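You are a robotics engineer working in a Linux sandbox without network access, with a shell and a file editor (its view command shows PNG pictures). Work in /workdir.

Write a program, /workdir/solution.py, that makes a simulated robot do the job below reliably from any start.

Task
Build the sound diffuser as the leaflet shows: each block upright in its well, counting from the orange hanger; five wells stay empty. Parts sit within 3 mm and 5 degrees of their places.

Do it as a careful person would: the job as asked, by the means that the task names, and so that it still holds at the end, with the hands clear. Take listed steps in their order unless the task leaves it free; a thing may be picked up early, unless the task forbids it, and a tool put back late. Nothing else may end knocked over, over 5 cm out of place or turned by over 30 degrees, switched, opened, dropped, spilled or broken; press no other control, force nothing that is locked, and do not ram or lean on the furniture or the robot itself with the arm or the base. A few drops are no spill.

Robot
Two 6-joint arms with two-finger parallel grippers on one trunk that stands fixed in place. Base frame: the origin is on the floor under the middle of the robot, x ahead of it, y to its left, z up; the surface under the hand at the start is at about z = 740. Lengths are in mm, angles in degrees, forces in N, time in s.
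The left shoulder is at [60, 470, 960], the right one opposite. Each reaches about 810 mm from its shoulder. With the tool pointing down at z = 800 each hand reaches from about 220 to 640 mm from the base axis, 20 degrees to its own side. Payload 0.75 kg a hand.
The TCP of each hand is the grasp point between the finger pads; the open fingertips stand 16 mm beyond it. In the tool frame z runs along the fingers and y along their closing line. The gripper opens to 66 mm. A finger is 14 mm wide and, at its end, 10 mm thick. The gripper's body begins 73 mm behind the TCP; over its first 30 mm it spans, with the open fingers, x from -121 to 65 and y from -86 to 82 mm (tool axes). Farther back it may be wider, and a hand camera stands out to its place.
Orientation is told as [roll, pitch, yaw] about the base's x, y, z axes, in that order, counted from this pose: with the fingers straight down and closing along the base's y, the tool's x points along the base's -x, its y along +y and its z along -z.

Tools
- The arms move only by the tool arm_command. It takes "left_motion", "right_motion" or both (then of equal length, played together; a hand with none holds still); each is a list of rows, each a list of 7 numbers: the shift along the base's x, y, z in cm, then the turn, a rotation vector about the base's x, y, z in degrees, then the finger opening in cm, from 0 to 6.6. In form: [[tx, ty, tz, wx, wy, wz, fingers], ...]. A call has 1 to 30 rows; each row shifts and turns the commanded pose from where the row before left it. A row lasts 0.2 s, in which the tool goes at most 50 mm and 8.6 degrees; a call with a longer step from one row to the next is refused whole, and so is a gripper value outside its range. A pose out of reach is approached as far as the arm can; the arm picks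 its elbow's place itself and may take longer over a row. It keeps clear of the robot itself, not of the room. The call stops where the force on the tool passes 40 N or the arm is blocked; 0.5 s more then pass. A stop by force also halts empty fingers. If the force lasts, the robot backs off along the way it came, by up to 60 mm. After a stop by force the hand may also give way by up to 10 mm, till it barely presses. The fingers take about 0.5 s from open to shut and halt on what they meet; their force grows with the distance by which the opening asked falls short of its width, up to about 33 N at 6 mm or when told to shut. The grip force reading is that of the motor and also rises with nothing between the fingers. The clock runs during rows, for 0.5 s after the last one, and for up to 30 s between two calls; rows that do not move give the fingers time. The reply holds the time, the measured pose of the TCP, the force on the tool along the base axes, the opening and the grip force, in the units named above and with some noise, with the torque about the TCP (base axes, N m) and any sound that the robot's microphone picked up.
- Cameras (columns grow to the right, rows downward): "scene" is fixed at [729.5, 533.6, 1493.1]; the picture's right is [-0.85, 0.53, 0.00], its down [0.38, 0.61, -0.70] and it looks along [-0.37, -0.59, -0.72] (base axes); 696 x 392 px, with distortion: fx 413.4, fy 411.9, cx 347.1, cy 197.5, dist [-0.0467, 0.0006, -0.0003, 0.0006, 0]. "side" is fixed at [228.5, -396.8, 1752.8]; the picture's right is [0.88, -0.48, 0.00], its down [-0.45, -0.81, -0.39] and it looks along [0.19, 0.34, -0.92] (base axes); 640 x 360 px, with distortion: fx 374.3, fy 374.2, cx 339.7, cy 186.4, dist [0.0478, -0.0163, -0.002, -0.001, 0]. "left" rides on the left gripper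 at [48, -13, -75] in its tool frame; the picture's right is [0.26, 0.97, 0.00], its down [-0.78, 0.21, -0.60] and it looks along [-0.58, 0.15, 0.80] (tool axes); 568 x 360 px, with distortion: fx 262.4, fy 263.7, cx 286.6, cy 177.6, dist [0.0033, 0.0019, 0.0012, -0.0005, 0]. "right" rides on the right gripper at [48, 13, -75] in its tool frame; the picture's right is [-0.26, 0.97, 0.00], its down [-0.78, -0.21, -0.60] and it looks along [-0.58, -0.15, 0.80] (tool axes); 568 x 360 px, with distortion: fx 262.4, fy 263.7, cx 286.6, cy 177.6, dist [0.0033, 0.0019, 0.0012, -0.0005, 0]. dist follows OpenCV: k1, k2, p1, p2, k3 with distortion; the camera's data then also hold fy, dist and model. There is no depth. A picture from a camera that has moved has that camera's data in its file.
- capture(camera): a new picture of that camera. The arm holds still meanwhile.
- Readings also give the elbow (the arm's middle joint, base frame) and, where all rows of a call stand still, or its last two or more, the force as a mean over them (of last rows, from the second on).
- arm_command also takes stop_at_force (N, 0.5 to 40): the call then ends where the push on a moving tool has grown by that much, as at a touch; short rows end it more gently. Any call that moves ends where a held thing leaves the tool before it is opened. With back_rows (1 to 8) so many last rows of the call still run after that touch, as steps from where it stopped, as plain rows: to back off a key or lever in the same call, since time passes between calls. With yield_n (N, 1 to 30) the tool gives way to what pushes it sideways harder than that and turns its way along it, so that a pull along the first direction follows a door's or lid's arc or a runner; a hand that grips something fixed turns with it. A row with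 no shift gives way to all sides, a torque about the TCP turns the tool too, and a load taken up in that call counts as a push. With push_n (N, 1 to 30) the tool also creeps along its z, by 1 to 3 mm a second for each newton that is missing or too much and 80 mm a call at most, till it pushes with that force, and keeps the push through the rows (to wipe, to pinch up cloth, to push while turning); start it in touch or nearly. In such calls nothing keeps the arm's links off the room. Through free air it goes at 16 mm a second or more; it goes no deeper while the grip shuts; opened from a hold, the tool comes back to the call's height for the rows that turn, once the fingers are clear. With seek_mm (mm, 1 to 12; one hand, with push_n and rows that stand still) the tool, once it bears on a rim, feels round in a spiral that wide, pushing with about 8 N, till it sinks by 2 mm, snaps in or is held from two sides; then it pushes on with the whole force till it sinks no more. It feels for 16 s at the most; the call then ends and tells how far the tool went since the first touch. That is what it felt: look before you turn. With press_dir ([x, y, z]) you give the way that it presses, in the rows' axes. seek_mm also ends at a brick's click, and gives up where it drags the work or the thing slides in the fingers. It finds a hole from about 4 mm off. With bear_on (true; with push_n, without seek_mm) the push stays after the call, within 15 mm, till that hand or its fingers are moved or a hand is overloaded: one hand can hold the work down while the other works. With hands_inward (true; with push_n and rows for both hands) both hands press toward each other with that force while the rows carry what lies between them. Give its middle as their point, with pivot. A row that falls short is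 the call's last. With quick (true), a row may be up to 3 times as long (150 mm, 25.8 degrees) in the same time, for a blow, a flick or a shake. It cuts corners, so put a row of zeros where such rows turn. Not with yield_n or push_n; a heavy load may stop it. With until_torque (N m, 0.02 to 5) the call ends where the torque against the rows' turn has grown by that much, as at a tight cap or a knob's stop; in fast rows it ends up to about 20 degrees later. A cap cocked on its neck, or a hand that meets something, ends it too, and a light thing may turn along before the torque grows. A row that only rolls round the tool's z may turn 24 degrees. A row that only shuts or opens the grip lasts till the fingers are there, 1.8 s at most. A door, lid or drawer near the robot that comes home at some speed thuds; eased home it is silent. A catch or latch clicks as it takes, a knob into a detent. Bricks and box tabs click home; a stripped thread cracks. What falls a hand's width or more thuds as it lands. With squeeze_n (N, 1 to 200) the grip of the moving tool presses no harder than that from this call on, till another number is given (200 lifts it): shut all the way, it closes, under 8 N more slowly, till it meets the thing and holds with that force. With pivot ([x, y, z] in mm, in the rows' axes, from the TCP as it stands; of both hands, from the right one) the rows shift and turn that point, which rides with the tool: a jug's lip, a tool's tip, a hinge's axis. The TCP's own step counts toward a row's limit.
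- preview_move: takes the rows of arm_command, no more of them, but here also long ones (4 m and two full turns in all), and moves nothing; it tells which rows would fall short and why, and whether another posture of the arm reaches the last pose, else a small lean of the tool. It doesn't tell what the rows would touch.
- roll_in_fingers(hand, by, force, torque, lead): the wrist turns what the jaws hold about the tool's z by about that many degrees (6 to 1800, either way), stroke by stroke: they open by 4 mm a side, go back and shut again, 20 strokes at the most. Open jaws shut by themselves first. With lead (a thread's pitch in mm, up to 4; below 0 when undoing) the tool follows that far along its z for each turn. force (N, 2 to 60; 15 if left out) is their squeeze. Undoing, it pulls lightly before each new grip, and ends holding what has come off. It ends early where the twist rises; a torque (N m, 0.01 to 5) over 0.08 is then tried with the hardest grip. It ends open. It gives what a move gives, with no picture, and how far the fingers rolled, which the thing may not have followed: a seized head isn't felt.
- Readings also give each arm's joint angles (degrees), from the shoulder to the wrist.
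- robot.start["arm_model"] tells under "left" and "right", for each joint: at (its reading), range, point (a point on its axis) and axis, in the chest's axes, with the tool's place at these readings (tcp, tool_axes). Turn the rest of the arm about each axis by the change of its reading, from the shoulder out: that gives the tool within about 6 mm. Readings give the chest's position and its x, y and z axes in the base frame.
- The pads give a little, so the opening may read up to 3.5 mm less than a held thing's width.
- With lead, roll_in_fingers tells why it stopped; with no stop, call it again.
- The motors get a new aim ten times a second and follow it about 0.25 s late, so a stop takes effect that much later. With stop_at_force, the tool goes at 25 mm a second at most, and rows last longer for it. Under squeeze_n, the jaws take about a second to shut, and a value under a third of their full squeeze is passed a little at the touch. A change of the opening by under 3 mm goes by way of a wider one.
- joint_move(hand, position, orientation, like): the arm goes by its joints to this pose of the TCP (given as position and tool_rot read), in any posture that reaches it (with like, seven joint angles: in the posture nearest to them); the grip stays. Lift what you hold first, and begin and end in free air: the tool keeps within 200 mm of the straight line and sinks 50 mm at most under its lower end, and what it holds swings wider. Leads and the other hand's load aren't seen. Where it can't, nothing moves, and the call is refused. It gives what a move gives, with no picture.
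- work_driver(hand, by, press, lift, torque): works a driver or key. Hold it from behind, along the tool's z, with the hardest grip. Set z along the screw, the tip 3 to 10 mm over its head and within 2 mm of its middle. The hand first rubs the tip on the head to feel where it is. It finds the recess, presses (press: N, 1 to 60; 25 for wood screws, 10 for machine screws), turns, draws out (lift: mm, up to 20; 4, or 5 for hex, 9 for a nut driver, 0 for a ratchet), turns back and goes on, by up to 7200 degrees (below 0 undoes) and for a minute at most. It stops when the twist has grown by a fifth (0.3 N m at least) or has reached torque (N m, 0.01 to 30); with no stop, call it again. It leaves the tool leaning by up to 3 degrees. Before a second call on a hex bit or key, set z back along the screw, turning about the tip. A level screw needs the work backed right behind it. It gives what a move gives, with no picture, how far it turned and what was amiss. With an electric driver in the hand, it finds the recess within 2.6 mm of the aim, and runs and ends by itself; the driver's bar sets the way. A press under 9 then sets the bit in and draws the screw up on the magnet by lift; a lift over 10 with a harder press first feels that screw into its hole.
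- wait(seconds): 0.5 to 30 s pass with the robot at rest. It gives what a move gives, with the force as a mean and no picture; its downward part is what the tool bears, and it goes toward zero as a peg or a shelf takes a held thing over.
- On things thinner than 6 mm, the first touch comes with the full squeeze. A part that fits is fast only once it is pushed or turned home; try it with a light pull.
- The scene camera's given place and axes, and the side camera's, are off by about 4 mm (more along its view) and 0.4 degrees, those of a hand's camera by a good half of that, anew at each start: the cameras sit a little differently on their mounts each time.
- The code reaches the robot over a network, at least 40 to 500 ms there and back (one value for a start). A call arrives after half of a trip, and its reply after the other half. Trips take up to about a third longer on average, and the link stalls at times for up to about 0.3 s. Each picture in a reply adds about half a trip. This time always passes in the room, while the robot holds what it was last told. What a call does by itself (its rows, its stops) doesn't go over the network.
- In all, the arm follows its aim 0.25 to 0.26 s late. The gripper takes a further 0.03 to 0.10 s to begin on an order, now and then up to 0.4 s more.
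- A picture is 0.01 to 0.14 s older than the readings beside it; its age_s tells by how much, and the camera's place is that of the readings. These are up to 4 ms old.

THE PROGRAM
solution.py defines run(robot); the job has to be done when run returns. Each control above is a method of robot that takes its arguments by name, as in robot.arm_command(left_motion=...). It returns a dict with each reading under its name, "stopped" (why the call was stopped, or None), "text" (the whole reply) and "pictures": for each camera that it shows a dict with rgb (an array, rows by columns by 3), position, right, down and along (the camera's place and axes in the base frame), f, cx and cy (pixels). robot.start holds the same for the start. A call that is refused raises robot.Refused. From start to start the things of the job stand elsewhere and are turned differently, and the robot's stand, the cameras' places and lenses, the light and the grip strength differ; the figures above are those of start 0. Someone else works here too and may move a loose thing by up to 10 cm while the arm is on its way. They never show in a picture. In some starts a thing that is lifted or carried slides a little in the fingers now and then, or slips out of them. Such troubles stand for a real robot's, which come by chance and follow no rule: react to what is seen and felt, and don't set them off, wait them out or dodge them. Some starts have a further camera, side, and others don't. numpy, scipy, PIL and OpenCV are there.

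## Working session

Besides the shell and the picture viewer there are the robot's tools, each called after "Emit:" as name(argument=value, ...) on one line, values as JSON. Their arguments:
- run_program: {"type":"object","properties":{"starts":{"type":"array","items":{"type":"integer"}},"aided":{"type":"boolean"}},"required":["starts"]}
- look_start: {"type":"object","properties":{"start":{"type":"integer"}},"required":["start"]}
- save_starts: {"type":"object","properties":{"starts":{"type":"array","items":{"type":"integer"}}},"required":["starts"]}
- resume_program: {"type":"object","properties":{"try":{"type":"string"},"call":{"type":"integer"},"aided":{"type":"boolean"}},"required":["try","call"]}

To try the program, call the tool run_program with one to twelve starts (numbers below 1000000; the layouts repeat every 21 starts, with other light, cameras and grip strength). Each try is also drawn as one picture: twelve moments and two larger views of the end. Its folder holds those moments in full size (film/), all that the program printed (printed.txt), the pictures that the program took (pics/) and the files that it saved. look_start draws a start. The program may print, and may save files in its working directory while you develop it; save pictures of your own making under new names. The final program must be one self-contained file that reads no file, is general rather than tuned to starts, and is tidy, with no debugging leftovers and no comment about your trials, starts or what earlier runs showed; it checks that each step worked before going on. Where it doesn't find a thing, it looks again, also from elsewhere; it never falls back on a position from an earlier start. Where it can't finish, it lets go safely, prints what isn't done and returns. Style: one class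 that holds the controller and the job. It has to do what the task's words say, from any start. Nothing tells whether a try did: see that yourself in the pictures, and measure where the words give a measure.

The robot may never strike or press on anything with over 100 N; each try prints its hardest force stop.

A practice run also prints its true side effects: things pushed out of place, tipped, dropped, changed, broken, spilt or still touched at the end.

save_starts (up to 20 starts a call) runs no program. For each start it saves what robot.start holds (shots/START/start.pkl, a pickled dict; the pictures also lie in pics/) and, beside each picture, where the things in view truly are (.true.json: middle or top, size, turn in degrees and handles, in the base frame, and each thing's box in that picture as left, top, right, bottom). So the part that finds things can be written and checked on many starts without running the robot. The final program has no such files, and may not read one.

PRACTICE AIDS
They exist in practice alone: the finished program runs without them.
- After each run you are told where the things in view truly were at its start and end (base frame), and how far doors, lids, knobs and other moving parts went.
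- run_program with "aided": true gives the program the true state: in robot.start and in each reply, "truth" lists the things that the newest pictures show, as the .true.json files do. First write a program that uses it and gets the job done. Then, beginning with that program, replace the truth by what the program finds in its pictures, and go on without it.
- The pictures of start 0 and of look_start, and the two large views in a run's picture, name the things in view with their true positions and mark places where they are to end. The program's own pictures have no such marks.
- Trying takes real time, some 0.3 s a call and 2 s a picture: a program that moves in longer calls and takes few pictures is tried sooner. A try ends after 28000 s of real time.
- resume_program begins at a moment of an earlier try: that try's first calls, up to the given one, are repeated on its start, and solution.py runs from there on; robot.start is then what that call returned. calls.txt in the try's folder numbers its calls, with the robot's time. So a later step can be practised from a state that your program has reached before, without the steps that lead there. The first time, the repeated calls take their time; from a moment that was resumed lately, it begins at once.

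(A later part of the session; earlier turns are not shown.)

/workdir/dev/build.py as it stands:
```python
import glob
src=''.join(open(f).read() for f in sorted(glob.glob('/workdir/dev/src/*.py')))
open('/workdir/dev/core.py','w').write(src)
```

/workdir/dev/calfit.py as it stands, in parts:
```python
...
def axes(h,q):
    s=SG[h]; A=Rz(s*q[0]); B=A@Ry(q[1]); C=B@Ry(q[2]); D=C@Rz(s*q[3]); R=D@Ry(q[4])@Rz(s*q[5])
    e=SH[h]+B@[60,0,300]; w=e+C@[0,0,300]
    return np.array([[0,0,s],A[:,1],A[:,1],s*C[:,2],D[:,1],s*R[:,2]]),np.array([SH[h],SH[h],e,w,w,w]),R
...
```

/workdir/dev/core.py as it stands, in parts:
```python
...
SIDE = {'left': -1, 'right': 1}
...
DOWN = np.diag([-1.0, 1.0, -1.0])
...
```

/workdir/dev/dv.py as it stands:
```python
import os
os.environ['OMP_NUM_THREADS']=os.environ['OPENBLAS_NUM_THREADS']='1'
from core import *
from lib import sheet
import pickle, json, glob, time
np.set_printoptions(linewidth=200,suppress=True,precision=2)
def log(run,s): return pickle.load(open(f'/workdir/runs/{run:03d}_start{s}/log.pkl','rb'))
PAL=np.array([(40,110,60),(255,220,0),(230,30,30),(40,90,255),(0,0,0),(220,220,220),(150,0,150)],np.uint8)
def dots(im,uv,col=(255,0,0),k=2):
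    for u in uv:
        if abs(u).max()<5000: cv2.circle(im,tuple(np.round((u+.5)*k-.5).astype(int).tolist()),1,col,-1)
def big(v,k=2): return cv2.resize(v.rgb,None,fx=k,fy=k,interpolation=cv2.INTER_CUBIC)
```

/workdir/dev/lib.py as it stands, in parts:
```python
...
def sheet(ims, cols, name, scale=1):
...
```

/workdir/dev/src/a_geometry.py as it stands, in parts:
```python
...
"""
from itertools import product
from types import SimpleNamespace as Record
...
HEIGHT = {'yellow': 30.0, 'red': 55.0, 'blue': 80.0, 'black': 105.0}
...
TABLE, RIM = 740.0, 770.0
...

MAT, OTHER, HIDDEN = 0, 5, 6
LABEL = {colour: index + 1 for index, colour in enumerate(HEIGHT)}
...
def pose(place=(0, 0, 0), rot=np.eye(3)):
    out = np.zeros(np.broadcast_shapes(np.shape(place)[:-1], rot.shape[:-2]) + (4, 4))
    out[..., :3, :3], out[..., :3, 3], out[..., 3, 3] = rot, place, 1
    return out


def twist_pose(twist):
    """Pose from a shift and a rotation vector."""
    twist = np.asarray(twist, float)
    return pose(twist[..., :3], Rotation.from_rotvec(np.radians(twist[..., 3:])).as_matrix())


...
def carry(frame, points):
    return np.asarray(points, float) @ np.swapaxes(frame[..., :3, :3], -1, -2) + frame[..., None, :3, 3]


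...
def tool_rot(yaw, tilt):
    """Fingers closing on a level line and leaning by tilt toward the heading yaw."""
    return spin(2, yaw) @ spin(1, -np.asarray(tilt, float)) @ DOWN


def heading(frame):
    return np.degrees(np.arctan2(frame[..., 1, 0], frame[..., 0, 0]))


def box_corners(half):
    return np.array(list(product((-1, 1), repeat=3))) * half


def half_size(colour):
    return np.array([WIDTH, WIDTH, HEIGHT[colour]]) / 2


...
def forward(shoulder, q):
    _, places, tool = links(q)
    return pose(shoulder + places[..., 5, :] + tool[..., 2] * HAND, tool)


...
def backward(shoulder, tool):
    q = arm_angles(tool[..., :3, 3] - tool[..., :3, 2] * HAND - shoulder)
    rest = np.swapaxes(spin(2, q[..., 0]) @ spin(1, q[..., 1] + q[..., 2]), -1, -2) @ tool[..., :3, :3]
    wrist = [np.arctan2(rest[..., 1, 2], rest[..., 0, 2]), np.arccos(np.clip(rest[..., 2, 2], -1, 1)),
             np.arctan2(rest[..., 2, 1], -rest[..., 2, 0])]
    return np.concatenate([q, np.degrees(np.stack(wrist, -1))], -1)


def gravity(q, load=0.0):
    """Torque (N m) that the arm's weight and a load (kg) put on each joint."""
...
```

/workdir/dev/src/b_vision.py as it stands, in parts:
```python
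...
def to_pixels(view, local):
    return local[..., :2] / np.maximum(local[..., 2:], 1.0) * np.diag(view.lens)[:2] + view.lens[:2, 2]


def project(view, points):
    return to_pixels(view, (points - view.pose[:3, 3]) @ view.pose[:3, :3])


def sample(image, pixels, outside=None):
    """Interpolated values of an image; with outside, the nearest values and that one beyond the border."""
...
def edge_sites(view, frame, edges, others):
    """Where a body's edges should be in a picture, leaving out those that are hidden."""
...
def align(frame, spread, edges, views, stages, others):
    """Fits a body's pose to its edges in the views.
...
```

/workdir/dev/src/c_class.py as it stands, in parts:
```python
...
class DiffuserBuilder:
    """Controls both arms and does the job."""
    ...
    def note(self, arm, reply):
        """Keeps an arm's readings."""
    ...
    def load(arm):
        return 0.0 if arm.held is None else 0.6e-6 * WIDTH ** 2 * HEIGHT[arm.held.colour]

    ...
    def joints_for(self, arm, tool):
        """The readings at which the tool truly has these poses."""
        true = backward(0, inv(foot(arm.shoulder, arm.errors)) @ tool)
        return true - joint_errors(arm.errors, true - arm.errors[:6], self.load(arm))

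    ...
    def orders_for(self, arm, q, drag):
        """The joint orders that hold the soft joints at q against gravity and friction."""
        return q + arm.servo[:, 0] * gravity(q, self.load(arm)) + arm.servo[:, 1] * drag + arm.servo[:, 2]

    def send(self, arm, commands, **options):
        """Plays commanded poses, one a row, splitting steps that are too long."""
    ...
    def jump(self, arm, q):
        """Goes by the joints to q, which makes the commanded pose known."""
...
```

```bash
cd /workdir/dev; cat > sv.py <<'E'
from dv import *
for s in(0,1,3,20):
    L=log(7,s)
    for h in SIDE:
        S=[x for x in L['servo'] if x[0]==h]; q0,goal,drag,orders,q,qb,n=(np.array([x[k] for x in S]) for k in range(1,8))
        tau=gravity(q); d=orders-q; o=[]
        for j in range(6):
            k=abs(q-q0)[:,j]>.5; A=np.c_[tau[:,j],drag[:,j],np.ones(len(d))][k]; x=np.linalg.solve(A.T@A+np.diag([.003,0,.01]),A.T@d[k,j]); o.append('%5.2f %4.2f %5.2f (%.2f)'%(*x,(d[k,j]-A@x).std()))
        print(s,h[0],' | '.join(o))
for x in S[-15:]: print(x[2]-x[1],x[5]-x[1],x[4]-x[5],x[8])
E
python sv.py
```

```text
0 l  0.00 0.28 -0.01 (0.10) | -0.16 0.72  0.06 (0.22) | -0.72 0.48  2.28 (0.35) | -0.41 0.15  0.04 (0.16) | -0.30 0.13  0.10 (0.27) | -0.56 0.35 -0.09 (0.19)
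0 r  0.00 0.34 -0.04 (0.07) | -0.18 0.71  0.13 (0.16) | -0.16 0.50  0.21 (0.22) | -0.75 0.19  0.07 (0.15) | -0.47 0.09 -0.03 (0.19) |  0.24 0.30  0.18 (0.24)
1 l  0.00 0.29  0.05 (0.09) | -0.19 0.68  0.16 (0.21) | -0.76 0.45  2.65 (0.31) | -0.69 0.12 -0.04 (0.12) | -0.27 0.07 -0.03 (0.28) | -2.27 0.33  0.04 (0.19)
1 r  0.00 0.36  0.04 (0.08) | -0.21 0.68  0.19 (0.33) | -0.16 0.38  0.68 (0.54) | -1.30 0.13 -0.00 (0.18) | -0.57 0.04 -0.15 (0.28) |  2.36 0.29  0.09 (0.21)
3 l  0.00 0.29 -0.06 (0.09) | -0.20 0.68  0.25 (0.24) | -0.42 0.26  1.32 (0.44) | -0.97 0.10 -0.02 (0.15) |  0.16 0.17 -0.11 (0.32) |  1.03 0.35 -0.14 (0.21)
3 r  0.00 0.30 -0.01 (0.06) | -0.21 0.66  0.44 (0.23) | -0.95 0.25  3.24 (0.42) | -0.59 0.16  0.02 (0.15) | -0.28 -0.00  0.01 (0.24) | -0.30 0.30  0.10 (0.18)
20 l  0.00 0.26  0.04 (0.09) | -0.22 0.66  0.44 (0.14) | -0.30 0.30  0.94 (0.28) | -0.85 0.10 -0.06 (0.14) | -0.18 0.08 -0.13 (0.18) |  0.29 0.33 -0.08 (0.18)
20 r  0.00 0.25  0.05 (0.06) | -0.24 0.74  0.47 (0.16) | -0.15 0.23  0.45 (0.32) | -0.79 0.12 -0.02 (0.11) | -0.42 -0.01 -0.15 (0.24) | -0.07 0.33  0.09 (0.13)
[ 0.59  1.04  0.79 -2.2   1.48  1.03] [ 0.5  1.4  0.7 -2.3  1.9  1.2] [ 0.39 -0.6  -0.04 -0.3  -0.16  0.28] [-0.5 -2.1  2.9]
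[-0.05 -0.21  0.18  0.17 -0.42 -0.04] [-0.2  0.1  0.2  0.5 -0.1  0. ] [-0.15 -0.55 -0.14 -0.23 -0.05  0.41] [-0.9 -0.3  3.2]
[-0.95 -0.56 -0.74  0.57 -0.26 -0.48] [-1.  -0.5 -1.5  0.6 -0.1 -0.9] [-0.25 -1.9  -0.77  0.08  0.1  -0.03] [ 2.3  4.1 -3.3]
[-0.15 -0.12  0.76 -0.1   0.17  0.68] [-0.2 -0.1 -0.1 -0.2  0.4  0.7] [-0.25 -1.86 -0.67 -0.29  0.02  0.43] [ 0.   1.  -3.4]
[-4.01 -2.85  0.6  -0.53  0.09  0.3 ] [-4.3 -2.8 -0.3 -0.4  0.3  0.3] [-0.01 -1.87 -0.65 -0.53  0.03  0.45] [ 1.3  0.7 -3.5]
[ 0.81 -0.33  0.81  0.38 -0.05  0.17] [ 0.7  0.  -0.4  0.7  0.6  0.3] [ 0.41 -2.15 -0.35 -0.22 -0.41  0.32] [ 1.9  1.8 -3.1]
[-0.66 -2.8   1.46 -0.16 -2.49 -1.16] [-0.7 -2.5  1.3  0.  -2.8 -1.3] [-0.26 -2.1  -0.02 -0.06 -0.18 -0.31] [ 6.7  7.3 -0.8]
[ 0.03 -0.54  0.13 -0.14  0.32  0.02] [-0.1 -0.2 -0.8  0.2  0.1 -0.2] [-0.17 -2.14 -0.64 -0.23 -0.27 -0.23] [ 0.2  0.  -4.7]
[ 1.02  1.    1.41 -1.56  1.31 -0.54] [ 1.   1.2  1.5 -1.7  1.3 -0.5] [ 0.32 -0.41 -0.25 -0.26  0.24 -0.49] [0.1 0.4 2.2]
[ 0.24 -0.47  0.14  0.13 -0.3  -0.11] [ 0.2 -0.3  0.   0.1 -0.8 -0.5] [ 0.34 -1.97 -0.02 -0.37  0.03 -0.06] [ 7.5  6.6 -1.1]
[ 0.12  0.24 -1.33 -1.63  0.8  -0.31] [ 0.1  0.8 -2.4 -1.6  1.3 -0.7] [ 0.32 -0.77 -0.5  -0.44 -0.28 -0.06] [-6.2 -7.3 -1.2]
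[ 0.08 -0.37  0.66  0.03 -0.19  0.31] [ 0.1  0.1 -0.1  0.5 -0.2  0. ] [ 0.28 -0.69 -0.81 -0.38  0.23 -0.14] [-3.5 -2.9 -0.6]
[-1.24  0.66  1.14  0.88 -0.51 -1.91] [-1.3  0.9  1.1  1.1 -1.  -2.1] [-0.24 -0.47 -0.13 -0.12  0.02 -0.26] [-0.8  1.   2.9]
[ 0.03 -0.36  0.23 -0.17  0.08 -0.11] [-0.1 -0.3  0.2  0.2 -0.2 -0.2] [-0.17 -1.88 -0.13 -0.27 -0.19 -0.36] [ 4.6  4.6 -2. ]
[-36.3  -42.9   28.58  19.5   28.96 -44.9 ] [-36.4 -43.2  28.5  19.8  29.1 -44.9] [-0.2  -0.9  -0.08 -0.06  0.15 -0.45] [5.8 1.5 1.7]
```

```bash
cd /workdir/dev; cat >> src/b_vision.py <<'E'


def outline_votes(block, views, others):
    """How many points on a block's outline the pictures bear out, and how many they speak against."""
    own, agree, deny = LABEL[block.colour], 0, 0.0
    for view in views:
        _, pixels, normal, outline = edge_sites(view, block.pose, partial(block_edges, half_size(block.colour)), others)
        inner, outer = (sample(view.labels, (pixels + step * normal)[outline], HIDDEN) for step in (-2.5, 2.5))
        agree += ((inner == own) & (outer != own)).sum()
        deny += ((inner == MAT) | (inner == OTHER)).sum() + 0.3 * ((inner != HIDDEN) & ((inner != own) | (outer == own))).sum()
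    return agree, deny


def fit_block(block, spread, views, others, reaches=(6, 3)):
    """Fits a block first to its colour's outline and then to its edges."""
    masks = [cv2.GaussianBlur((view.labels == LABEL[block.colour]).astype(np.float32), (0, 0), 0.7) for view in views]
    colours = [np.sqrt(view.rgb.astype(np.float32)) for view in views]
    stages = [(masks, reach, 0.25) for reach in reaches] + [(colours, 2, 0.6), (colours, 1.5, 0.6)]
    return align(block.pose, spread, partial(block_edges, half_size(block.colour)), views, stages, others)


def sees(view, point, margin=0):
    local = (point - view.pose[:3, 3]) @ view.pose[:3, :3]
    pixel = to_pixels(view, local)
    return local[2] > 15 and (pixel > -margin).all() and (pixel < np.add(view.labels.shape[::-1], margin)).all()


def likely_places(views, colour, height, count):
    """Places on the table where most pictures show a column of this colour and height."""
    cell = 4.0
    grid = np.dstack(np.meshgrid(np.arange(260, 820, cell), np.arange(-640, 640, cell), [0.0], indexing='ij'))
    worth = np.zeros(7, np.float32)
    worth[[LABEL[colour], MAT, OTHER]] = 1, -2, -1
    levels = []
    for z in (5, height / 2, height - 4):
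        labels = np.array([sample(view.labels, project(view, grid + [0, 0, TABLE + z]), HIDDEN) for view in views])
        levels.append(worth[labels].sum(0) / ((labels != HIDDEN).sum(0) + 1.5))
    score = cv2.blur((np.min(levels, 0) + levels[-1]).astype(np.float32), (7, 7))
    for _ in range(count):
        best = grid[np.unravel_index(score.argmax(), score.shape)]
        if score.max() < 0.1:
            break
        yield best
        score[np.linalg.norm(grid - best, axis=2) < 30] = -1


def find_standing(views, colour, place, others):
    """The upright block that fits the pictures best near a place."""
    half = half_size(colour)
    centre = np.r_[place[:2], TABLE + half[2]]
    views = sorted((view for view in views if sees(view, centre)), key=lambda view: np.linalg.norm(view.pose[:3, 3] - centre))[:10]
    tries = twist_pose([(*(centre + (x, y, 0)), 0, 0, yaw) for x, y, yaw in product(*[np.arange(-8, 9, 2)] * 2, range(0, 90, 10))])
    probes = np.array([(x * half[0] - 2 * x, y * half[1] - 2 * y, z * half[2] - 2 * z)
                       for x, y, z in product((-1, 0, 1), (-1, 0, 1), (-1, 0, 1)) if x or y])
    worth = np.zeros(7)
    worth[[LABEL[colour], MAT, OTHER]] = 1, -2, -1
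    score = sum(worth[sample(view.labels, project(view, carry(tries, probes)), HIDDEN)].sum(1) for view in views)
    block = Record(colour=colour, pose=tries[np.argmax(score)], well=None)
    block.pose = fit_block(block, STANDING, views, others).pose
    block.votes = outline_votes(block, views, others)
    return block
E
python - <<'E'
p='/workdir/dev/src/a_geometry.py'; s=open(p).read()
s=s.replace("from itertools","from functools import partial\nfrom itertools").replace("MAT, OTHER, HIDDEN =","# Doubt about a block's pose along and about its own axes.\nSTANDING = (8, 8, 0.05, 0.01, 0.01, 15)\n\nMAT, OTHER, HIDDEN =")
open(p,'w').write(s)
p='/workdir/dev/src/b_vision.py'; s=open(p).read()
s=s.replace("""    grid = np.dstack(np.meshgrid(np.arange(260, 820, cell), np.arange(-640, 640, cell), [0.0], indexing='ij'))""","""    grid = np.stack(np.meshgrid(np.arange(260, 820, cell), np.arange(-640, 640, cell), [0.0], indexing='ij'), -1)[:, :, 0]""")
open(p,'w').write(s)
E
python build.py; cat > det.py <<'E'
from dv import *
def truth(s):
    T={}
    for f in glob.glob(f'/workdir/shots/{s}/pics/*.true.json'):
        for t in json.load(open(f))['things']: T[tuple(t['centre'])]=t
    return list(T.values())
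for s in(0,1,2,3,7,20):
    b,L=pickle.load(open(f'cal7_{s}.pkl','rb')); V=[v for v in L['views'] if v.name in SIDE]; T=truth(s); t0=time.process_time(); found=[]
    for c in HEIGHT:
        o=[]
        for p in likely_places(V,c,HEIGHT[c],9):
            k=find_standing(V,c,p,found); a,d=k.votes; ok=a>3*d and a>60
            if ok: found.append(k)
            o.append('%s%d/%d'%('' if ok else '!(%d,%d)'%tuple(p[:2]),a,d))
        print(s,c,*o)
    E=[]
    for t in T:
        k=min(found,key=lambda k:np.linalg.norm(k.pose[:3,3]-t['centre'])); E.append(np.r_[t['centre'][:2],k.pose[:2,3]-t['centre'][:2],(heading(k.pose)-t['yaw']+45)%90-45])
    E=np.array(E); A=np.r_[np.c_[np.ones(len(E)),0*E[:,0],-E[:,1]],np.c_[0*E[:,0],np.ones(len(E)),E[:,0]-465]]; y=np.r_[E[:,2],E[:,3]]; x=np.linalg.lstsq(A,y,rcond=None)[0]
    print('  n',len(found),len(T),'shift',x[:2],np.degrees(x[2]).round(2),'max err',abs(y-A@x).max().round(1),(y-A@x).std().round(2),'yaw',E[:,4].mean().round(1),E[:,4].std().round(1),'t',round(time.process_time()-t0,1))
    pickle.dump(found,open(f'found_{s}.pkl','wb'))
E
python det.py
```

```text
0 yellow 313/1 322/7 218/17 345/15 288/13 !(276,-96)9/61
0 red 332/17 324/2 351/19 400/32 294/40 !(496,-380)51/12 !(476,-352)13/104
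0 blue 436/28 534/23 410/11 384/25 452/36 !(400,-532)25/79 !(392,-580)16/70 !(392,-620)21/65 !(392,-500)7/99
0 black 360/28 402/44 488/29 499/19 342/33 !(260,-552)40/48 !(260,244)68/73 !(260,-596)42/46 !(548,380)82/197
  n 20 16 shift [ 1.1  -6.22] 0.02 max err 0.9 0.42 yaw 0.3 0.7 t 6.8
1 yellow 357/0 273/4 328/6 165/6 198/4 !(272,-40)15/41 !(780,-72)18/58 !(708,308)37/15 !(712,220)51/15
1 red 457/4 335/4 317/2 395/1 344/21
1 blue 429/20 451/14 375/26 488/20 413/30 !(384,-556)73/37 !(368,-640)61/20 72/18 !(400,-640)14/16
1 black 445/10 459/27 390/14 233/5 399/42 !(260,-508)33/44 !(260,-472)35/48 !(556,520)74/176 !(540,484)61/126
  n 21 16 shift [1.43 4.11] -0.01 max err 1.0 0.48 yaw 0.2 0.5 t 7.8
2 yellow 420/4 346/5 227/14 324/3 311/16
2 red 399/9 438/19 251/12 322/1 307/43 95/9
2 blue 464/1 383/39 509/10 389/23 419/20 !(388,-556)27/59 !(388,-596)29/49 !(388,-640)22/58 !(796,-120)62/175
2 black 391/41 507/54 438/50 377/10 349/31 !(264,220)34/121 !(264,328)77/53 !(260,-556)40/48 !(516,380)124/148
  n 21 16 shift [1.26 4.01] 0.01 max err 1.2 0.43 yaw 0.1 0.6 t 7.2
3 yellow 316/9 294/14 373/6 291/3 301/7 !(816,-168)51/105
3 red 462/5 342/21 300/13 385/9 318/9
3 blue 422/11 455/6 177/5 387/35 388/7 !(384,-608)30/68 65/19 !(388,-556)54/65 !(392,-524)48/61
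3 black 412/35 374/31 453/33 382/28 466/30 !(260,-28)75/106 !(260,-540)43/48 !(260,-508)60/58 !(264,-476)58/76
  n 21 16 shift [3.05 3.84] 0.06 max err 1.1 0.4 yaw 0.0 0.6 t 6.1
7 yellow 391/9 293/2 346/15 284/2 281/12 !(756,-180)40/182
7 red 383/13 352/7 287/21 398/14 301/20 !(540,-436)0/0
7 blue 364/39 448/35 263/2 348/56 373/21 !(388,-564)37/38 !(388,-504)36/62 !(384,-636)63/44 !(388,-596)37/45
7 black 447/29 313/52 512/9 533/45 368/37 !(260,-520)53/53 !(260,472)65/44 !(260,-92)107/71 !(260,-572)37/47
  n 20 16 shift [1.2  3.84] 0.05 max err 1.2 0.54 yaw 0.3 0.7 t 6.9
20 yellow 370/1 322/0 244/0 323/37 276/4
20 red 464/5 358/3 429/4 354/22 196/29
20 blue 417/9 392/72 396/10 328/12 441/27 !(592,-640)63/58 !(624,-640)44/64 !(440,-508)75/69 !(424,-600)59/21
20 black 399/30 466/28 472/1 515/56 !(292,-24)54/107 !(296,-56)13/78 !(308,360)38/114 !(300,108)23/70 !(264,-12)21/82
  n 19 16 shift [5.22 8.68] -1.07 max err 103.2 19.18 yaw -2.5 10.8 t 7.2
```

```bash
cd /workdir/dev; cat > z.py <<'E'
from dv import *
b,L=pickle.load(open('cal7_20.pkl','rb')); ims=[]
c=np.array([354,13,792.])
for v in L['views']:
    if v.name in SIDE and sees(v,c,20):
        im=v.rgb.copy(); dots(im,project(v,c+box_corners(half_size('black'))),k=1); ims+=[im,PAL[v.labels]]
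print(len(ims)); sheet(ims[:24],6,'z.png',.55)
V=[v for v in L['views'] if v.name in SIDE]; print([p for p in likely_places(V,'black',105,9)]); k=find_standing(V,'black',c,[]); print(k.votes,k.pose[:3,3])
E
python z.py
```

```text
36
[array([ 684., -140.,    0.]), array([ 624., -164.,    0.]), array([ 672., -312.,    0.]), array([ 404., -180.,    0.]), array([292., -24.,   0.]), array([296., -56.,   0.]), array([308., 360.,   0.]), array([300., 108.,   0.]), array([264., -12.,   0.])]
(np.int64(86), np.float64(40.3)) [356.24   8.65 792.52]
```

View /workdir/dev/z.png

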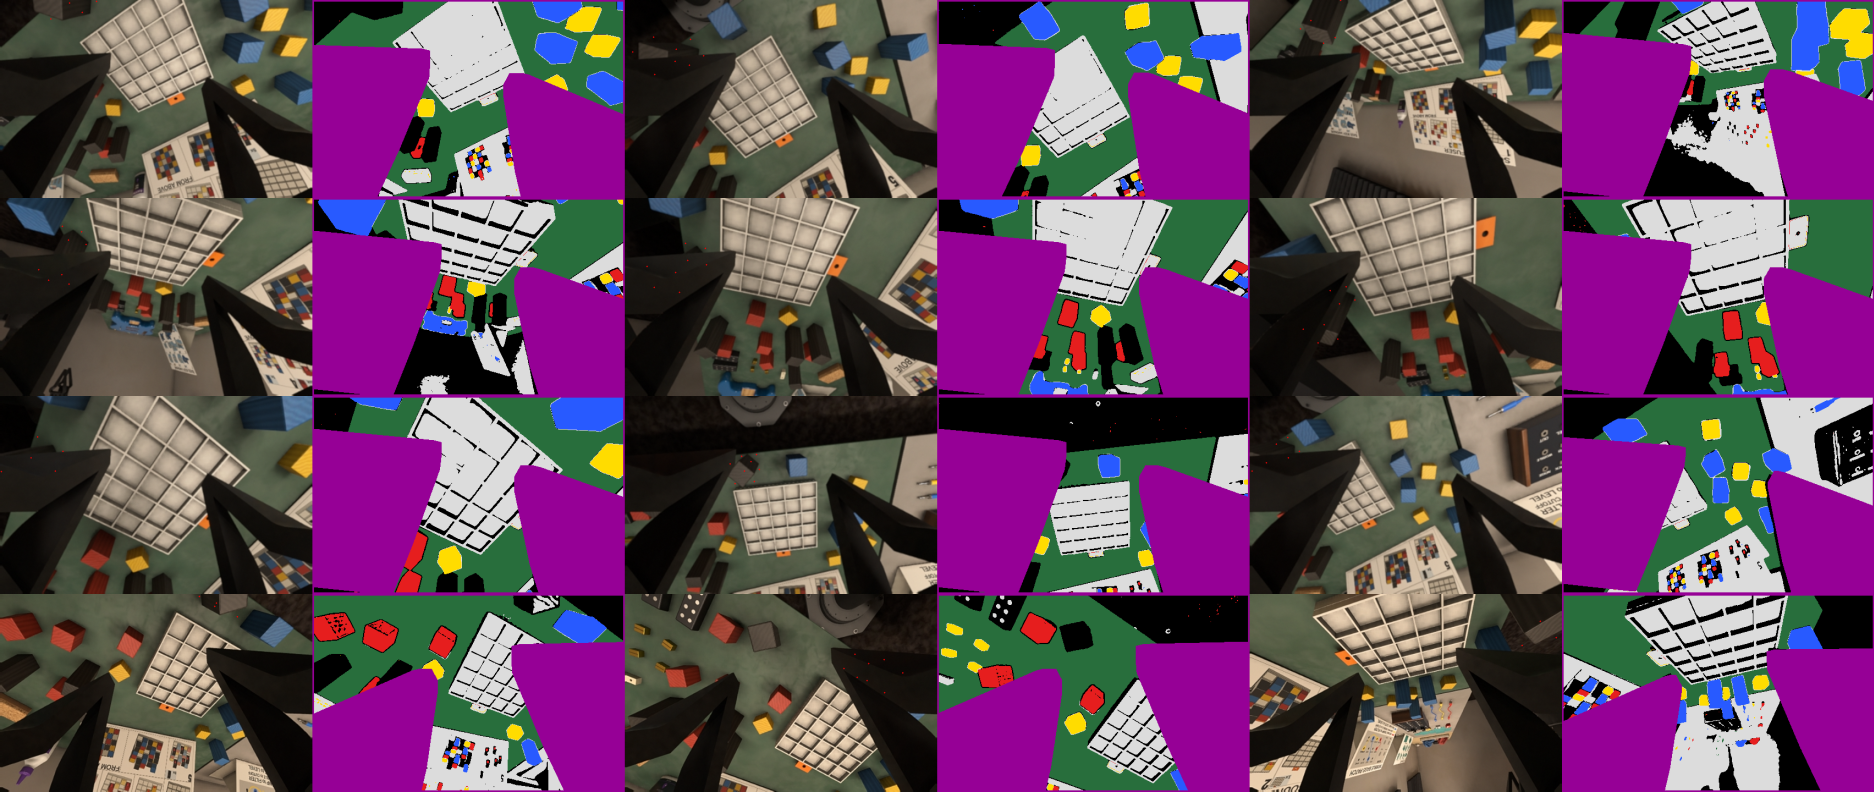

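```bash
cd /workdir/dev; cat > sv2.py <<'E'
from dv import *
import matplotlib; matplotlib.use('Agg'); import matplotlib.pyplot as plt
S=[x for s in(0,1,2,3,7,20) for x in log(7,s)['servo']]; q0,goal,drag,orders,q,qb,n=(np.array([x[k] for x in S]) for k in range(1,8))
tau=gravity(q); d=orders-q; f,ax=plt.subplots(2,6,figsize=(19,7))
for j in range(6):
    k=abs(q-q0)[:,j]>1
    ax[0,j].scatter(tau[k,j],d[k,j],c=drag[k,j],s=5,cmap='bwr'); ax[1,j].scatter(q[k,2],d[k,j],c=drag[k,j],s=5,cmap='bwr'); ax[0,j].grid(); ax[1,j].grid()
plt.tight_layout(); plt.savefig('z.png',dpi=90); print((qb-q).mean(0),(qb-q).std(0))
E
python sv2.py
```

```text
Traceback (most recent call last):
  File "/workdir/dev/sv2.py", line 2, in <module>
    import matplotlib; matplotlib.use('Agg'); import matplotlib.pyplot as plt
    ^^^^^^^^^^^^^^^^^
ModuleNotFoundError: No module named 'matplotlib'
```

View /workdir/dev/z.png

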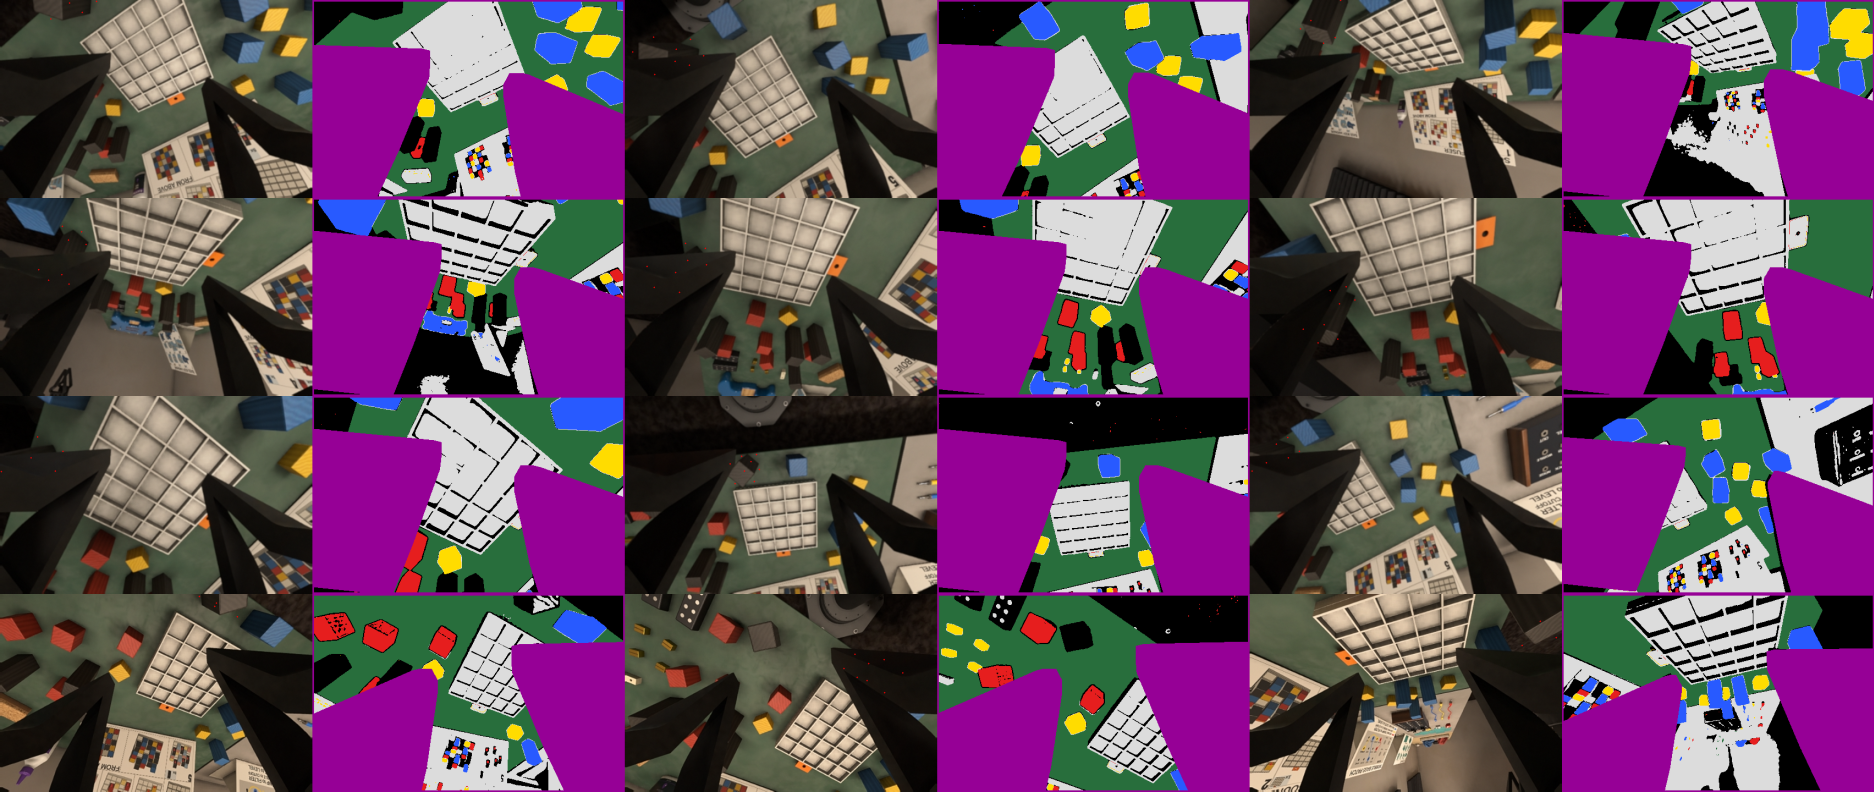

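```bash
cd /workdir/dev; cat >> dv.py <<'E'
def scatter(x,y,c,title='',W=260,H=240):
    im=np.full((H,W,3),255,np.uint8); x0,x1,y0,y1=x.min(),x.max()+1e-6,y.min(),y.max()+1e-6
    for a,b,k in zip(x,y,c): cv2.circle(im,(int(8+(a-x0)/(x1-x0)*(W-16)),int(H-18-(b-y0)/(y1-y0)*(H-36))),1,(220,0,0) if k>0 else (0,0,220),-1)
    cv2.putText(im,'%s y %.2f..%.2f'%(title,y0,y1),(2,12),0,.42,(0,0,0)); cv2.putText(im,'x %.2f..%.2f'%(x0,x1),(2,H-3),0,.42,(0,0,0)); im[:,-1]=im[-1]=0; return im
E
cat > sv2.py <<'E'
from dv import *
S=[x for s in(0,1,2,3,7,20) for x in log(7,s)['servo']]; q0,goal,drag,orders,q,qb,n=(np.array([x[k] for x in S]) for k in range(1,8))
tau=gravity(q); d=orders-q; A=[];B=[]
for j in range(6):
    k=abs(q-q0)[:,j]>1
    A.append(scatter(tau[k,j],d[k,j],drag[k,j],'j%d tau'%j)); B.append(scatter(q[k,2],d[k,j],drag[k,j],'j%d q3'%j))
sheet(A+B,6,'z.png'); print((qb-q).mean(0),(qb-q).std(0))
E
python sv2.py
```

```text
[-0.   -0.11  0.16  0.   -0.08 -0.  ] [0.04 0.06 0.1  0.06 0.07 0.09]
```

View /workdir/dev/z.png

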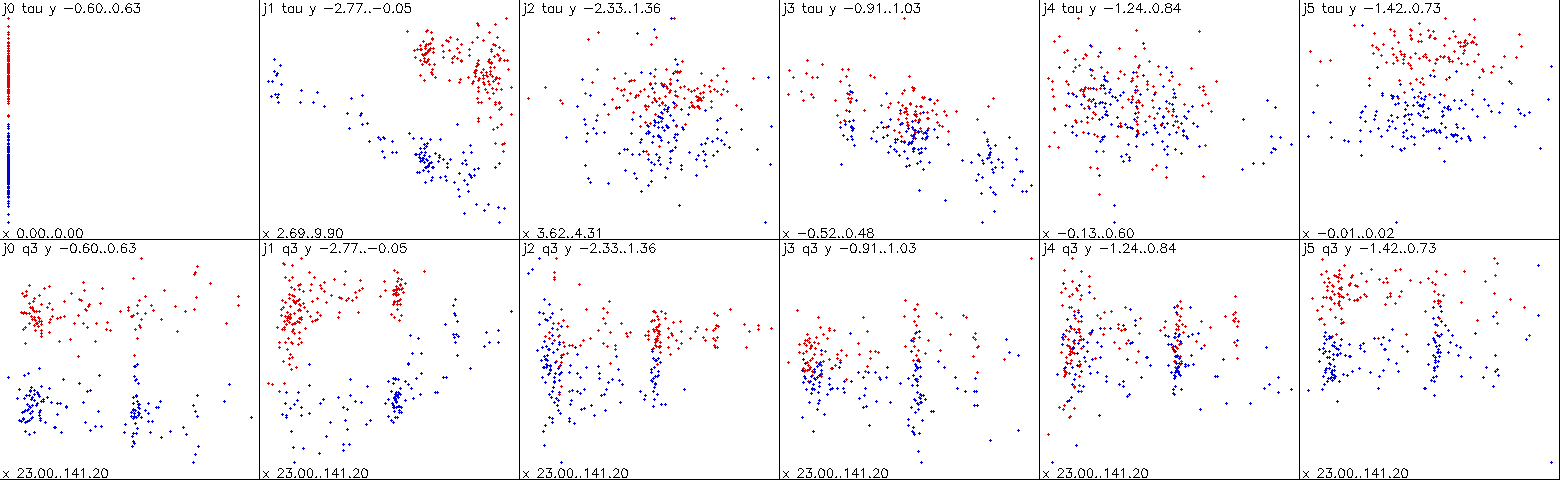

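```bash
cat > /workdir/solution.py <<'E'
import sys
sys.path.insert(0,'/workdir/dev')
from dv import *
def run(robot):
    b=DiffuserBuilder(robot); arm=b.arms['right']; out=[]
    b.jump(arm,b.joints_for(arm,pose((480,-100,930),tool_rot(0,20))))
    o=b.orders_for(arm,arm.goal,0); o0=o.copy(); print(o)
    for j in(4,2,3):
        for d in [.12]*10+[-.12]*12:
            o[j]+=d; b.send(arm,[forward(arm.shoulder,o)]); out.append(np.r_[j,o-o0,backward(arm.shoulder,arm.read)-o0,arm.force])
    for k in range(6):
        b.note(arm,robot.wait(seconds=2)); out.append(np.r_[9,o-o0,backward(arm.shoulder,arm.read)-o0,arm.force])
    np.savetxt('out.txt',out,'%6.2f')
E
```

```text
(no output)
```

Emit:
run_program(starts=[1])

```text
start 1: the program ran to its end; ended at 77 s after 73 calls; force stops 0; side effects: none; picture: runs/008_start1/film.png
truly, at the start (base frame, mm): diffuser block middle [338.0, 325.0, 780.0], turned 42.0 degrees; diffuser block middle [562.0, -198.0, 767.0], turned 90.0 degrees; diffuser block middle [443.0, -170.0, 792.0], turned 62.0 degrees; diffuser block middle [296.0, -38.0, 755.0], turned 8.0 degrees; diffuser block middle [429.0, 266.0, 755.0], turned 141.0 degrees; diffuser block middle [646.0, -226.0, 792.0], turned -37.0 degrees; diffuser block middle [618.0, 302.0, 780.0], turned -142.0 degrees; diffuser block middle [488.0, -281.0, 767.0], turned 21.0 degrees; diffuser block middle [343.0, -281.0, 792.0], turned -35.0 degrees; diffuser block middle [645.0, -366.0, 767.0], turned -128.0 degrees; diffuser block middle [314.0, 123.0, 755.0], turned 13.0 degrees; diffuser block middle [549.0, 290.0, 780.0], turned 164.0 degrees; diffuser block middle [669.0, 143.0, 780.0], turned 175.0 degrees; diffuser block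 middle [688.0, 224.0, 755.0], turned -96.0 degrees; diffuser block middle [534.0, -130.0, 767.0], turned -127.0 degrees; diffuser block middle [725.0, -294.0, 792.0], turned 68.0 degrees
truly, at the end (base frame, mm): diffuser block middle [338.0, 325.0, 780.0], turned 42.0 degrees; diffuser block middle [562.0, -198.0, 767.0], turned 90.0 degrees; diffuser block middle [443.0, -170.0, 792.0], turned 62.0 degrees; diffuser block middle [296.0, -38.0, 755.0], turned 8.0 degrees; diffuser block middle [429.0, 266.0, 755.0], turned 141.0 degrees; diffuser block middle [646.0, -226.0, 792.0], turned -37.0 degrees; diffuser block middle [618.0, 302.0, 780.0], turned -142.0 degrees; diffuser block middle [488.0, -281.0, 767.0], turned 21.0 degrees; diffuser block middle [343.0, -281.0, 792.0], turned -35.0 degrees; diffuser block middle [645.0, -366.0, 767.0], turned -128.0 degrees; diffuser block middle [314.0, 123.0, 755.0], turned 13.0 degrees; diffuser block middle [549.0, 290.0, 780.0], turned 164.0 degrees; diffuser block middle [669.0, 143.0, 780.0], turned 175.0 degrees; diffuser block middle [688.0, 224.0, 755.0], turned -96.0 degrees; diffuser block middle [534.0, -130.0, 767.0], turned -127.0 degrees; diffuser block middle [725.0, -294.0, 792.0], turned 68.0 degrees
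[ 46.45  32.48  66.74 -15.95  65.36  51.37]
```

```bash
cd /workdir/runs/008_start1; python -c "
import numpy as np
a=np.loadtxt('out.txt')
for r in a: j=int(r[0]); print(j,'%5.2f'%r[1+j%6],'|',*['%3d'%(x*100) for x in r[7:13]])
" | paste - - - 
```

```text
4  0.12 |   2  55  91  25  19   1	4  0.24 |   3  60  87  21 -10   4	4  0.36 |   5  66  79  16  15   7
4  0.48 |   5  66  79  16  15   7	4  0.60 |   0  55  94  27  28  -1	4  0.72 |   2  61  85  22  56   2
4  0.84 |   1  66  74  24  74  -1	4  0.96 |   1  69  73  21 108   1	4  1.08 |   0  70  70  21 111  -1
4  1.20 |  -2  69  71  28 102  -5	4  1.08 |  -3  69  72  28 100  -6	4  0.96 |  -3  70  74  28  98  -6
4  0.84 |  -4  72  69  30 113  -8	4  0.72 |  -5  70  70  31 114  -9	4  0.60 |  -5  78  48  32 129 -13
4  0.48 |   0  78  47  12  40  -1	4  0.36 |  -1  75  49  16  70  -3	4  0.24 |   0  80  42  18  86  -5
4  0.12 |  -3  77  46  25  75 -10	4  0.00 |  -3  81  38  33  72 -13	4 -0.12 |  -3  75  48  22 -17  -8
4 -0.24 |  -4  79  44   9 -18 -14	2  0.12 |  -4  79  45   9 -20 -13	2  0.24 |  -1  82  42   2 -11  -8
2  0.36 |  -1  82  48   1 -15  -6	2  0.48 |  -2  85  84   1 -42  -6	2  0.60 |  -6  86  85  10 -39 -12
2  0.72 |  -2  79 136   2 -47  -4	2  0.84 |  -4  81 134  11 -41 -10	2  0.96 |  -1  81 137   3 -36  -3
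2  1.08 |  -1  82 138   3 -38  -3	2  1.20 |   0  90 171   3 -52  -1	2  1.08 |  -4  84 185   5 -47  -3
2  0.96 |  -4  92 169   9 -10  -7	2  0.84 |  -4  89 147  10  17  -4	2  0.72 |  -2  92 139   2 -49   1
2  0.60 |  -2  94 138   2 -50   0	2  0.48 |  -3  91 144   3 -38  -1	2  0.36 |  -4  92 129   7 -12  -7
2  0.24 |  -4  94  74  10  28 -11	2  0.12 |  -5  89  81   1 -44  -9	2  0.00 |  -6  88  81   3 -30 -10
2 -0.12 |  -1  90  81   8 -20   1	2 -0.24 |  -4  92  43  16  -6  -4	3  0.12 |  -1  95  21  10  21  -3
3  0.24 |   0  97  17  10  23  -3	3  0.36 |   0  89  38  10 -24   9	3  0.48 |  -2  95  25  48 -11   0
3  0.60 |   0  95  27  47 -12   2	3  0.72 |   0  96  28  47 -14   3	3  0.84 |  -1  98  16  87  14  -7
3  0.96 |  -1 100  27  89 -33  -5	3  1.08 |   0  99  32  88 -37  -3	3  1.20 |  -2  95  40 130 -41  -1
3  1.08 |   3  95  42 121 -34   7	3  0.96 |   0  98  34 118 -25  -5	3  0.84 |   2  92  47 108 -38   2
3  0.72 |   2  92  47 108 -38   2	3  0.60 |  -3  85  56  96 -43  -6	3  0.48 |  -4  93  43  83 -22  -3
3  0.36 |  -4  93  43  83 -22  -3	3  0.24 |  -1  91  47  63 -16  -1	3  0.12 |   2  90  48  55  -8   5
3  0.00 |  -2  95  37  14 -17  -2	3 -0.12 |  -3  93  43  12 -36  -1	3 -0.24 |  -3  95  37   1 -19  -7
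9 -0.24 |   0  92  43  -9 -27   1	9 -0.24 |   0  92  43  -9 -27   1	9 -0.24 |   0  95  37  -8 -23   0
9 -0.24 |   0  95  37  -8 -23   0	9 -0.24 |   1  96  34  -8 -22   0	9 -0.24 |   1  96  33  -8 -20   0
```

```bash
cat > /workdir/solution.py <<'E'
import sys
sys.path.insert(0,'/workdir/dev')
from dv import *
def run(robot):
    b=DiffuserBuilder(robot); arm=b.arms['right']; out=[]
    b.jump(arm,b.joints_for(arm,pose((480,-100,930),tool_rot(0,20))))
    o=b.orders_for(arm,arm.goal,0); o0=o.copy(); print(o)
    def rec(tag,r):
        b.note(arm,r); out.append(np.r_[tag,backward(arm.shoulder,arm.command)-o0,backward(arm.shoulder,arm.read)-o0,arm.force,r['right_wrist_torque'],r['time_s']])
    def jm(o):
        arm.command=forward(arm.shoulder,o); turn=Rotation.from_matrix(arm.command[:3,:3]@DOWN).as_euler('xyz',degrees=True)
        return robot.joint_move(hand='right',position=arm.command[:3,3].tolist(),orientation=turn.tolist(),like=np.insert(o,2,0).tolist())
    for j in(4,2):
        for d in [.15]*9+[-.15]*12:
            o[j]+=d; r=jm(o); rec(j,r)
    print(r['text'])
    for d in [(0,0,-1)]*21+[(0,0,0)]*3+[(.3,0,0)]*18:
        arm.command=pose(d)@arm.command; rec(7,robot.arm_command(right_motion=[[d[0]/10,d[1]/10,d[2]/10,0,0,0,6.6]]))
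    print(robot.preview_move(right_motion=[[0,0,1,0,0,0,6.6]]))
    np.savetxt('out.txt',out,'%6.2f')
E
```

```text
(no output)
```

Emit:
run_program(starts=[1])

```text
start 1: the program ran to its end; ended at 78 s after 86 calls; force stops 0; side effects: none; picture: runs/009_start1/film.png
truly, at the start (base frame, mm): diffuser block middle [338.0, 325.0, 780.0], turned 42.0 degrees; diffuser block middle [562.0, -198.0, 767.0], turned 90.0 degrees; diffuser block middle [443.0, -170.0, 792.0], turned 62.0 degrees; diffuser block middle [296.0, -38.0, 755.0], turned 8.0 degrees; diffuser block middle [429.0, 266.0, 755.0], turned 141.0 degrees; diffuser block middle [646.0, -226.0, 792.0], turned -37.0 degrees; diffuser block middle [618.0, 302.0, 780.0], turned -142.0 degrees; diffuser block middle [488.0, -281.0, 767.0], turned 21.0 degrees; diffuser block middle [343.0, -281.0, 792.0], turned -35.0 degrees; diffuser block middle [645.0, -366.0, 767.0], turned -128.0 degrees; diffuser block middle [314.0, 123.0, 755.0], turned 13.0 degrees; diffuser block middle [549.0, 290.0, 780.0], turned 164.0 degrees; diffuser block middle [669.0, 143.0, 780.0], turned 175.0 degrees; diffuser block middle [688.0, 224.0, 755.0], turned -96.0 degrees; diffuser block middle [534.0, -130.0, 767.0], turned -127.0 degrees; diffuser block middle [725.0, -294.0, 792.0], turned 68.0 degrees
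truly, at the end (base frame, mm): diffuser block middle [338.0, 325.0, 780.0], turned 42.0 degrees; diffuser block middle [562.0, -198.0, 767.0], turned 90.0 degrees; diffuser block middle [443.0, -170.0, 792.0], turned 62.0 degrees; diffuser block middle [296.0, -38.0, 755.0], turned 8.0 degrees; diffuser block middle [429.0, 266.0, 755.0], turned 141.0 degrees; diffuser block middle [646.0, -226.0, 792.0], turned -37.0 degrees; diffuser block middle [618.0, 302.0, 780.0], turned -142.0 degrees; diffuser block middle [488.0, -281.0, 767.0], turned 21.0 degrees; diffuser block middle [343.0, -281.0, 792.0], turned -35.0 degrees; diffuser block middle [645.0, -366.0, 767.0], turned -128.0 degrees; diffuser block middle [314.0, 123.0, 755.0], turned 13.0 degrees; diffuser block middle [549.0, 290.0, 780.0], turned 164.0 degrees; diffuser block middle [669.0, 143.0, 780.0], turned 175.0 degrees; diffuser block middle [688.0, 224.0, 755.0], turned -96.0 degrees; diffuser block middle [534.0, -130.0, 767.0], turned -127.0 degrees; diffuser block middle [725.0, -294.0, 792.0], turned 68.0 degrees
[ 46.45  32.48  66.74 -15.95  65.36  51.37]
time_s: 39.4
left_position: [312.8, 165.4, 1058.0]
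left_tool_rot: [1.2, 0.9, -0.2]
left_force: [0.2, 0.6, -0.1]
left_wrist_torque: [-0.03, -0.03, -0.06]
left_finger_gap: 65.9
left_grip_force: 0.1
left_joint angles: [50.3, 8.1, 0.0, 80.2, 0.0, 93.2, 50.1]
left_elbow: [123.6, 391.9, 1249.9]
right_position: [482.6, -97.3, 935.4]
right_tool_rot: [0.9, -20.8, -0.1]
right_force: [-3.3, -4.1, -0.8]
right_wrist_torque: [-0.04, 0.09, -0.01]
right_finger_gap: 66.1
right_grip_force: 0.0
right_joint angles: [46.5, 33.5, 0.0, 67.0, -15.8, 65.1, 51.3]
right_elbow: [207.7, -312.7, 1175.1]
chest position: [0.0, 0.0, 959.9]
chest axes: [[1.0, 0.0, 0.0], [0.0, 1.0, 0.0], [0.0, 0.0, 1.0]]
{'stopped': None, 'text': 'every row is in reach', 'every row is in reach': '', 'pictures': {}}
```

```bash
cd /workdir/runs/009_start1; python -c "
import numpy as np
a=np.loadtxt('out.txt')
for r in a: j=int(r[0]); print(j,*['%3d'%(x*100) for x in r[[2,3,5]]],'|',*['%3d'%(x*100) for x in r[8:12]])
" | paste - - - ; tail -3 out.txt
```

```text
4   0   0  15 |  55  91  25  19	4   0   0  30 |  60  87  21 -10	4   0   0  45 |  56  88  25  20
4   0   0  60 |  61  83  20  43	4   0   0  75 |  61  83  20  43	4   0   0  90 |  63  78  24  74
4   0   0 105 |  60  85  20 105	4   0   0 120 |  64  80  20 107	4   0   0 135 |  62  86  23 131
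4   0   0 120 |  64  83  23 132	4   0   0 105 |  85  52  26 156	4   0   0  90 |  84  54  16  70
4   0   0  75 |  78  55  15 125	4   0   0  60 |  81  48  15 129	4   0   0  45 |  84  44   4  47
4   0   0  30 |  86  42   4  46	4   0   0  15 |  84  46   4  44	4   0   0   0 |  91  36   8  11
4   0   0 -15 |  89  40  25   7	4   0   0 -30 |  89  40  25   7	4   0   0 -45 |  87  45  28 -18
2   0  15 -45 |  89  49   5 -46	2   0  30 -45 |  87  56   4 -51	2   0  45 -45 |  92  79  -3 -57
2   0  60 -45 |  92 100   6 -57	2   0  75 -45 |  92 103   7 -48	2   0  90 -45 |  88 124   0 -57
2   0 105 -45 |  94 136   1 -47	2   0 120 -45 |  97 131   3 -31	2   0 135 -45 |  90 167  11 -55
2   0 120 -45 |  91 168   4 -49	2   0 105 -45 |  94 160  10  -2	2   0  90 -45 |  95 159   6 -31
2   0  75 -45 |  94 158  20 -28	2   0  60 -45 |  96 142  15 -56	2   0  45 -45 |  97 141   8 -47
2   0  30 -45 |  96 131  19 -31	2   0  15 -45 |  98 109   9 -31	2   0   0 -45 |  94 101   8 -31
2   0 -15 -45 |  95  83   9 -30	2   0 -30 -45 |  96  73  15 -27	2   0 -45 -45 |  95  44  14 -40
7   4 -32 -61 |  97  39  13 -52	7   7 -19 -77 | 101  33  11 -63	7  11  -5 -93 |  98  40  -1 -88
7  14   8 -109 | 103  43  -4 -108	7  18  21 -125 | 102  48  -5 -112	7  22  33 -141 | 101  53  -2 -135
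7  26  46 -157 |  98  73 -14 -156	7  30  59 -173 | 100  99 -12 -174	7  34  71 -189 | 102 102 -16 -176
7  38  84 -204 | 103 115  -8 -200	7  42  96 -221 | 105 126 -10 -212	7  46 108 -237 | 108 128 -11 -217
7  50 120 -252 | 100 158 -19 -250	7  55 132 -268 | 102 164 -20 -258	7  59 144 -284 | 109 168 -21 -268
7  63 156 -299 | 104 186 -25 -294	7  68 168 -315 | 117 180 -26 -301	7  72 180 -330 | 113 222 -34 -337
7  77 191 -346 | 124 216 -33 -326	7  81 202 -361 | 122 227 -37 -349	7  86 214 -377 | 129 233 -31 -369
7  86 214 -377 | 132 231 -39 -363	7  86 214 -377 | 136 229 -39 -364	7  86 214 -377 | 136 234 -39 -369
7  91 206 -374 | 132 246 -37 -380	7  95 199 -372 | 136 261 -39 -383	7 100 191 -369 | 149 254 -38 -376
7 104 183 -367 | 149 256 -38 -377	7 109 175 -364 | 150 257 -38 -379	7 112 168 -362 | 170 246 -45 -365
7 118 160 -359 | 172 244 -45 -366	7 122 152 -357 | 175 239 -45 -363	7 127 144 -354 | 177 237 -44 -363
7 131 136 -352 | 179 235 -44 -363	7 136 128 -349 | 180 231 -44 -362	7 140 120 -347 | 198 225 -43 -360
7 145 112 -344 | 202 217 -42 -355	7 150 104 -341 | 202 213 -41 -353	7 154  96 -339 | 206 206 -40 -350
7 159  88 -336 | 209 208 -41 -355	7 163  80 -334 | 210 199 -39 -347	7 168  72 -331 | 215 184 -40 -335
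  7.00  -0.39   1.59   0.88  -0.29  -3.36   0.49  -0.06   2.09   2.08  -0.41  -3.55   0.89  -9.00  -9.20  -2.20   0.08  -0.08  -0.01  75.50
  7.00  -0.41   1.63   0.80  -0.28  -3.34   0.46  -0.08   2.10   1.99  -0.39  -3.47   0.84  -9.30  -8.10  -1.10   0.06  -0.11  -0.03  76.40
  7.00  -0.44   1.68   0.72  -0.27  -3.31   0.42  -0.07   2.15   1.84  -0.40  -3.35   0.92  -9.10  -9.10  -1.70   0.05  -0.08  -0.06  77.30
```

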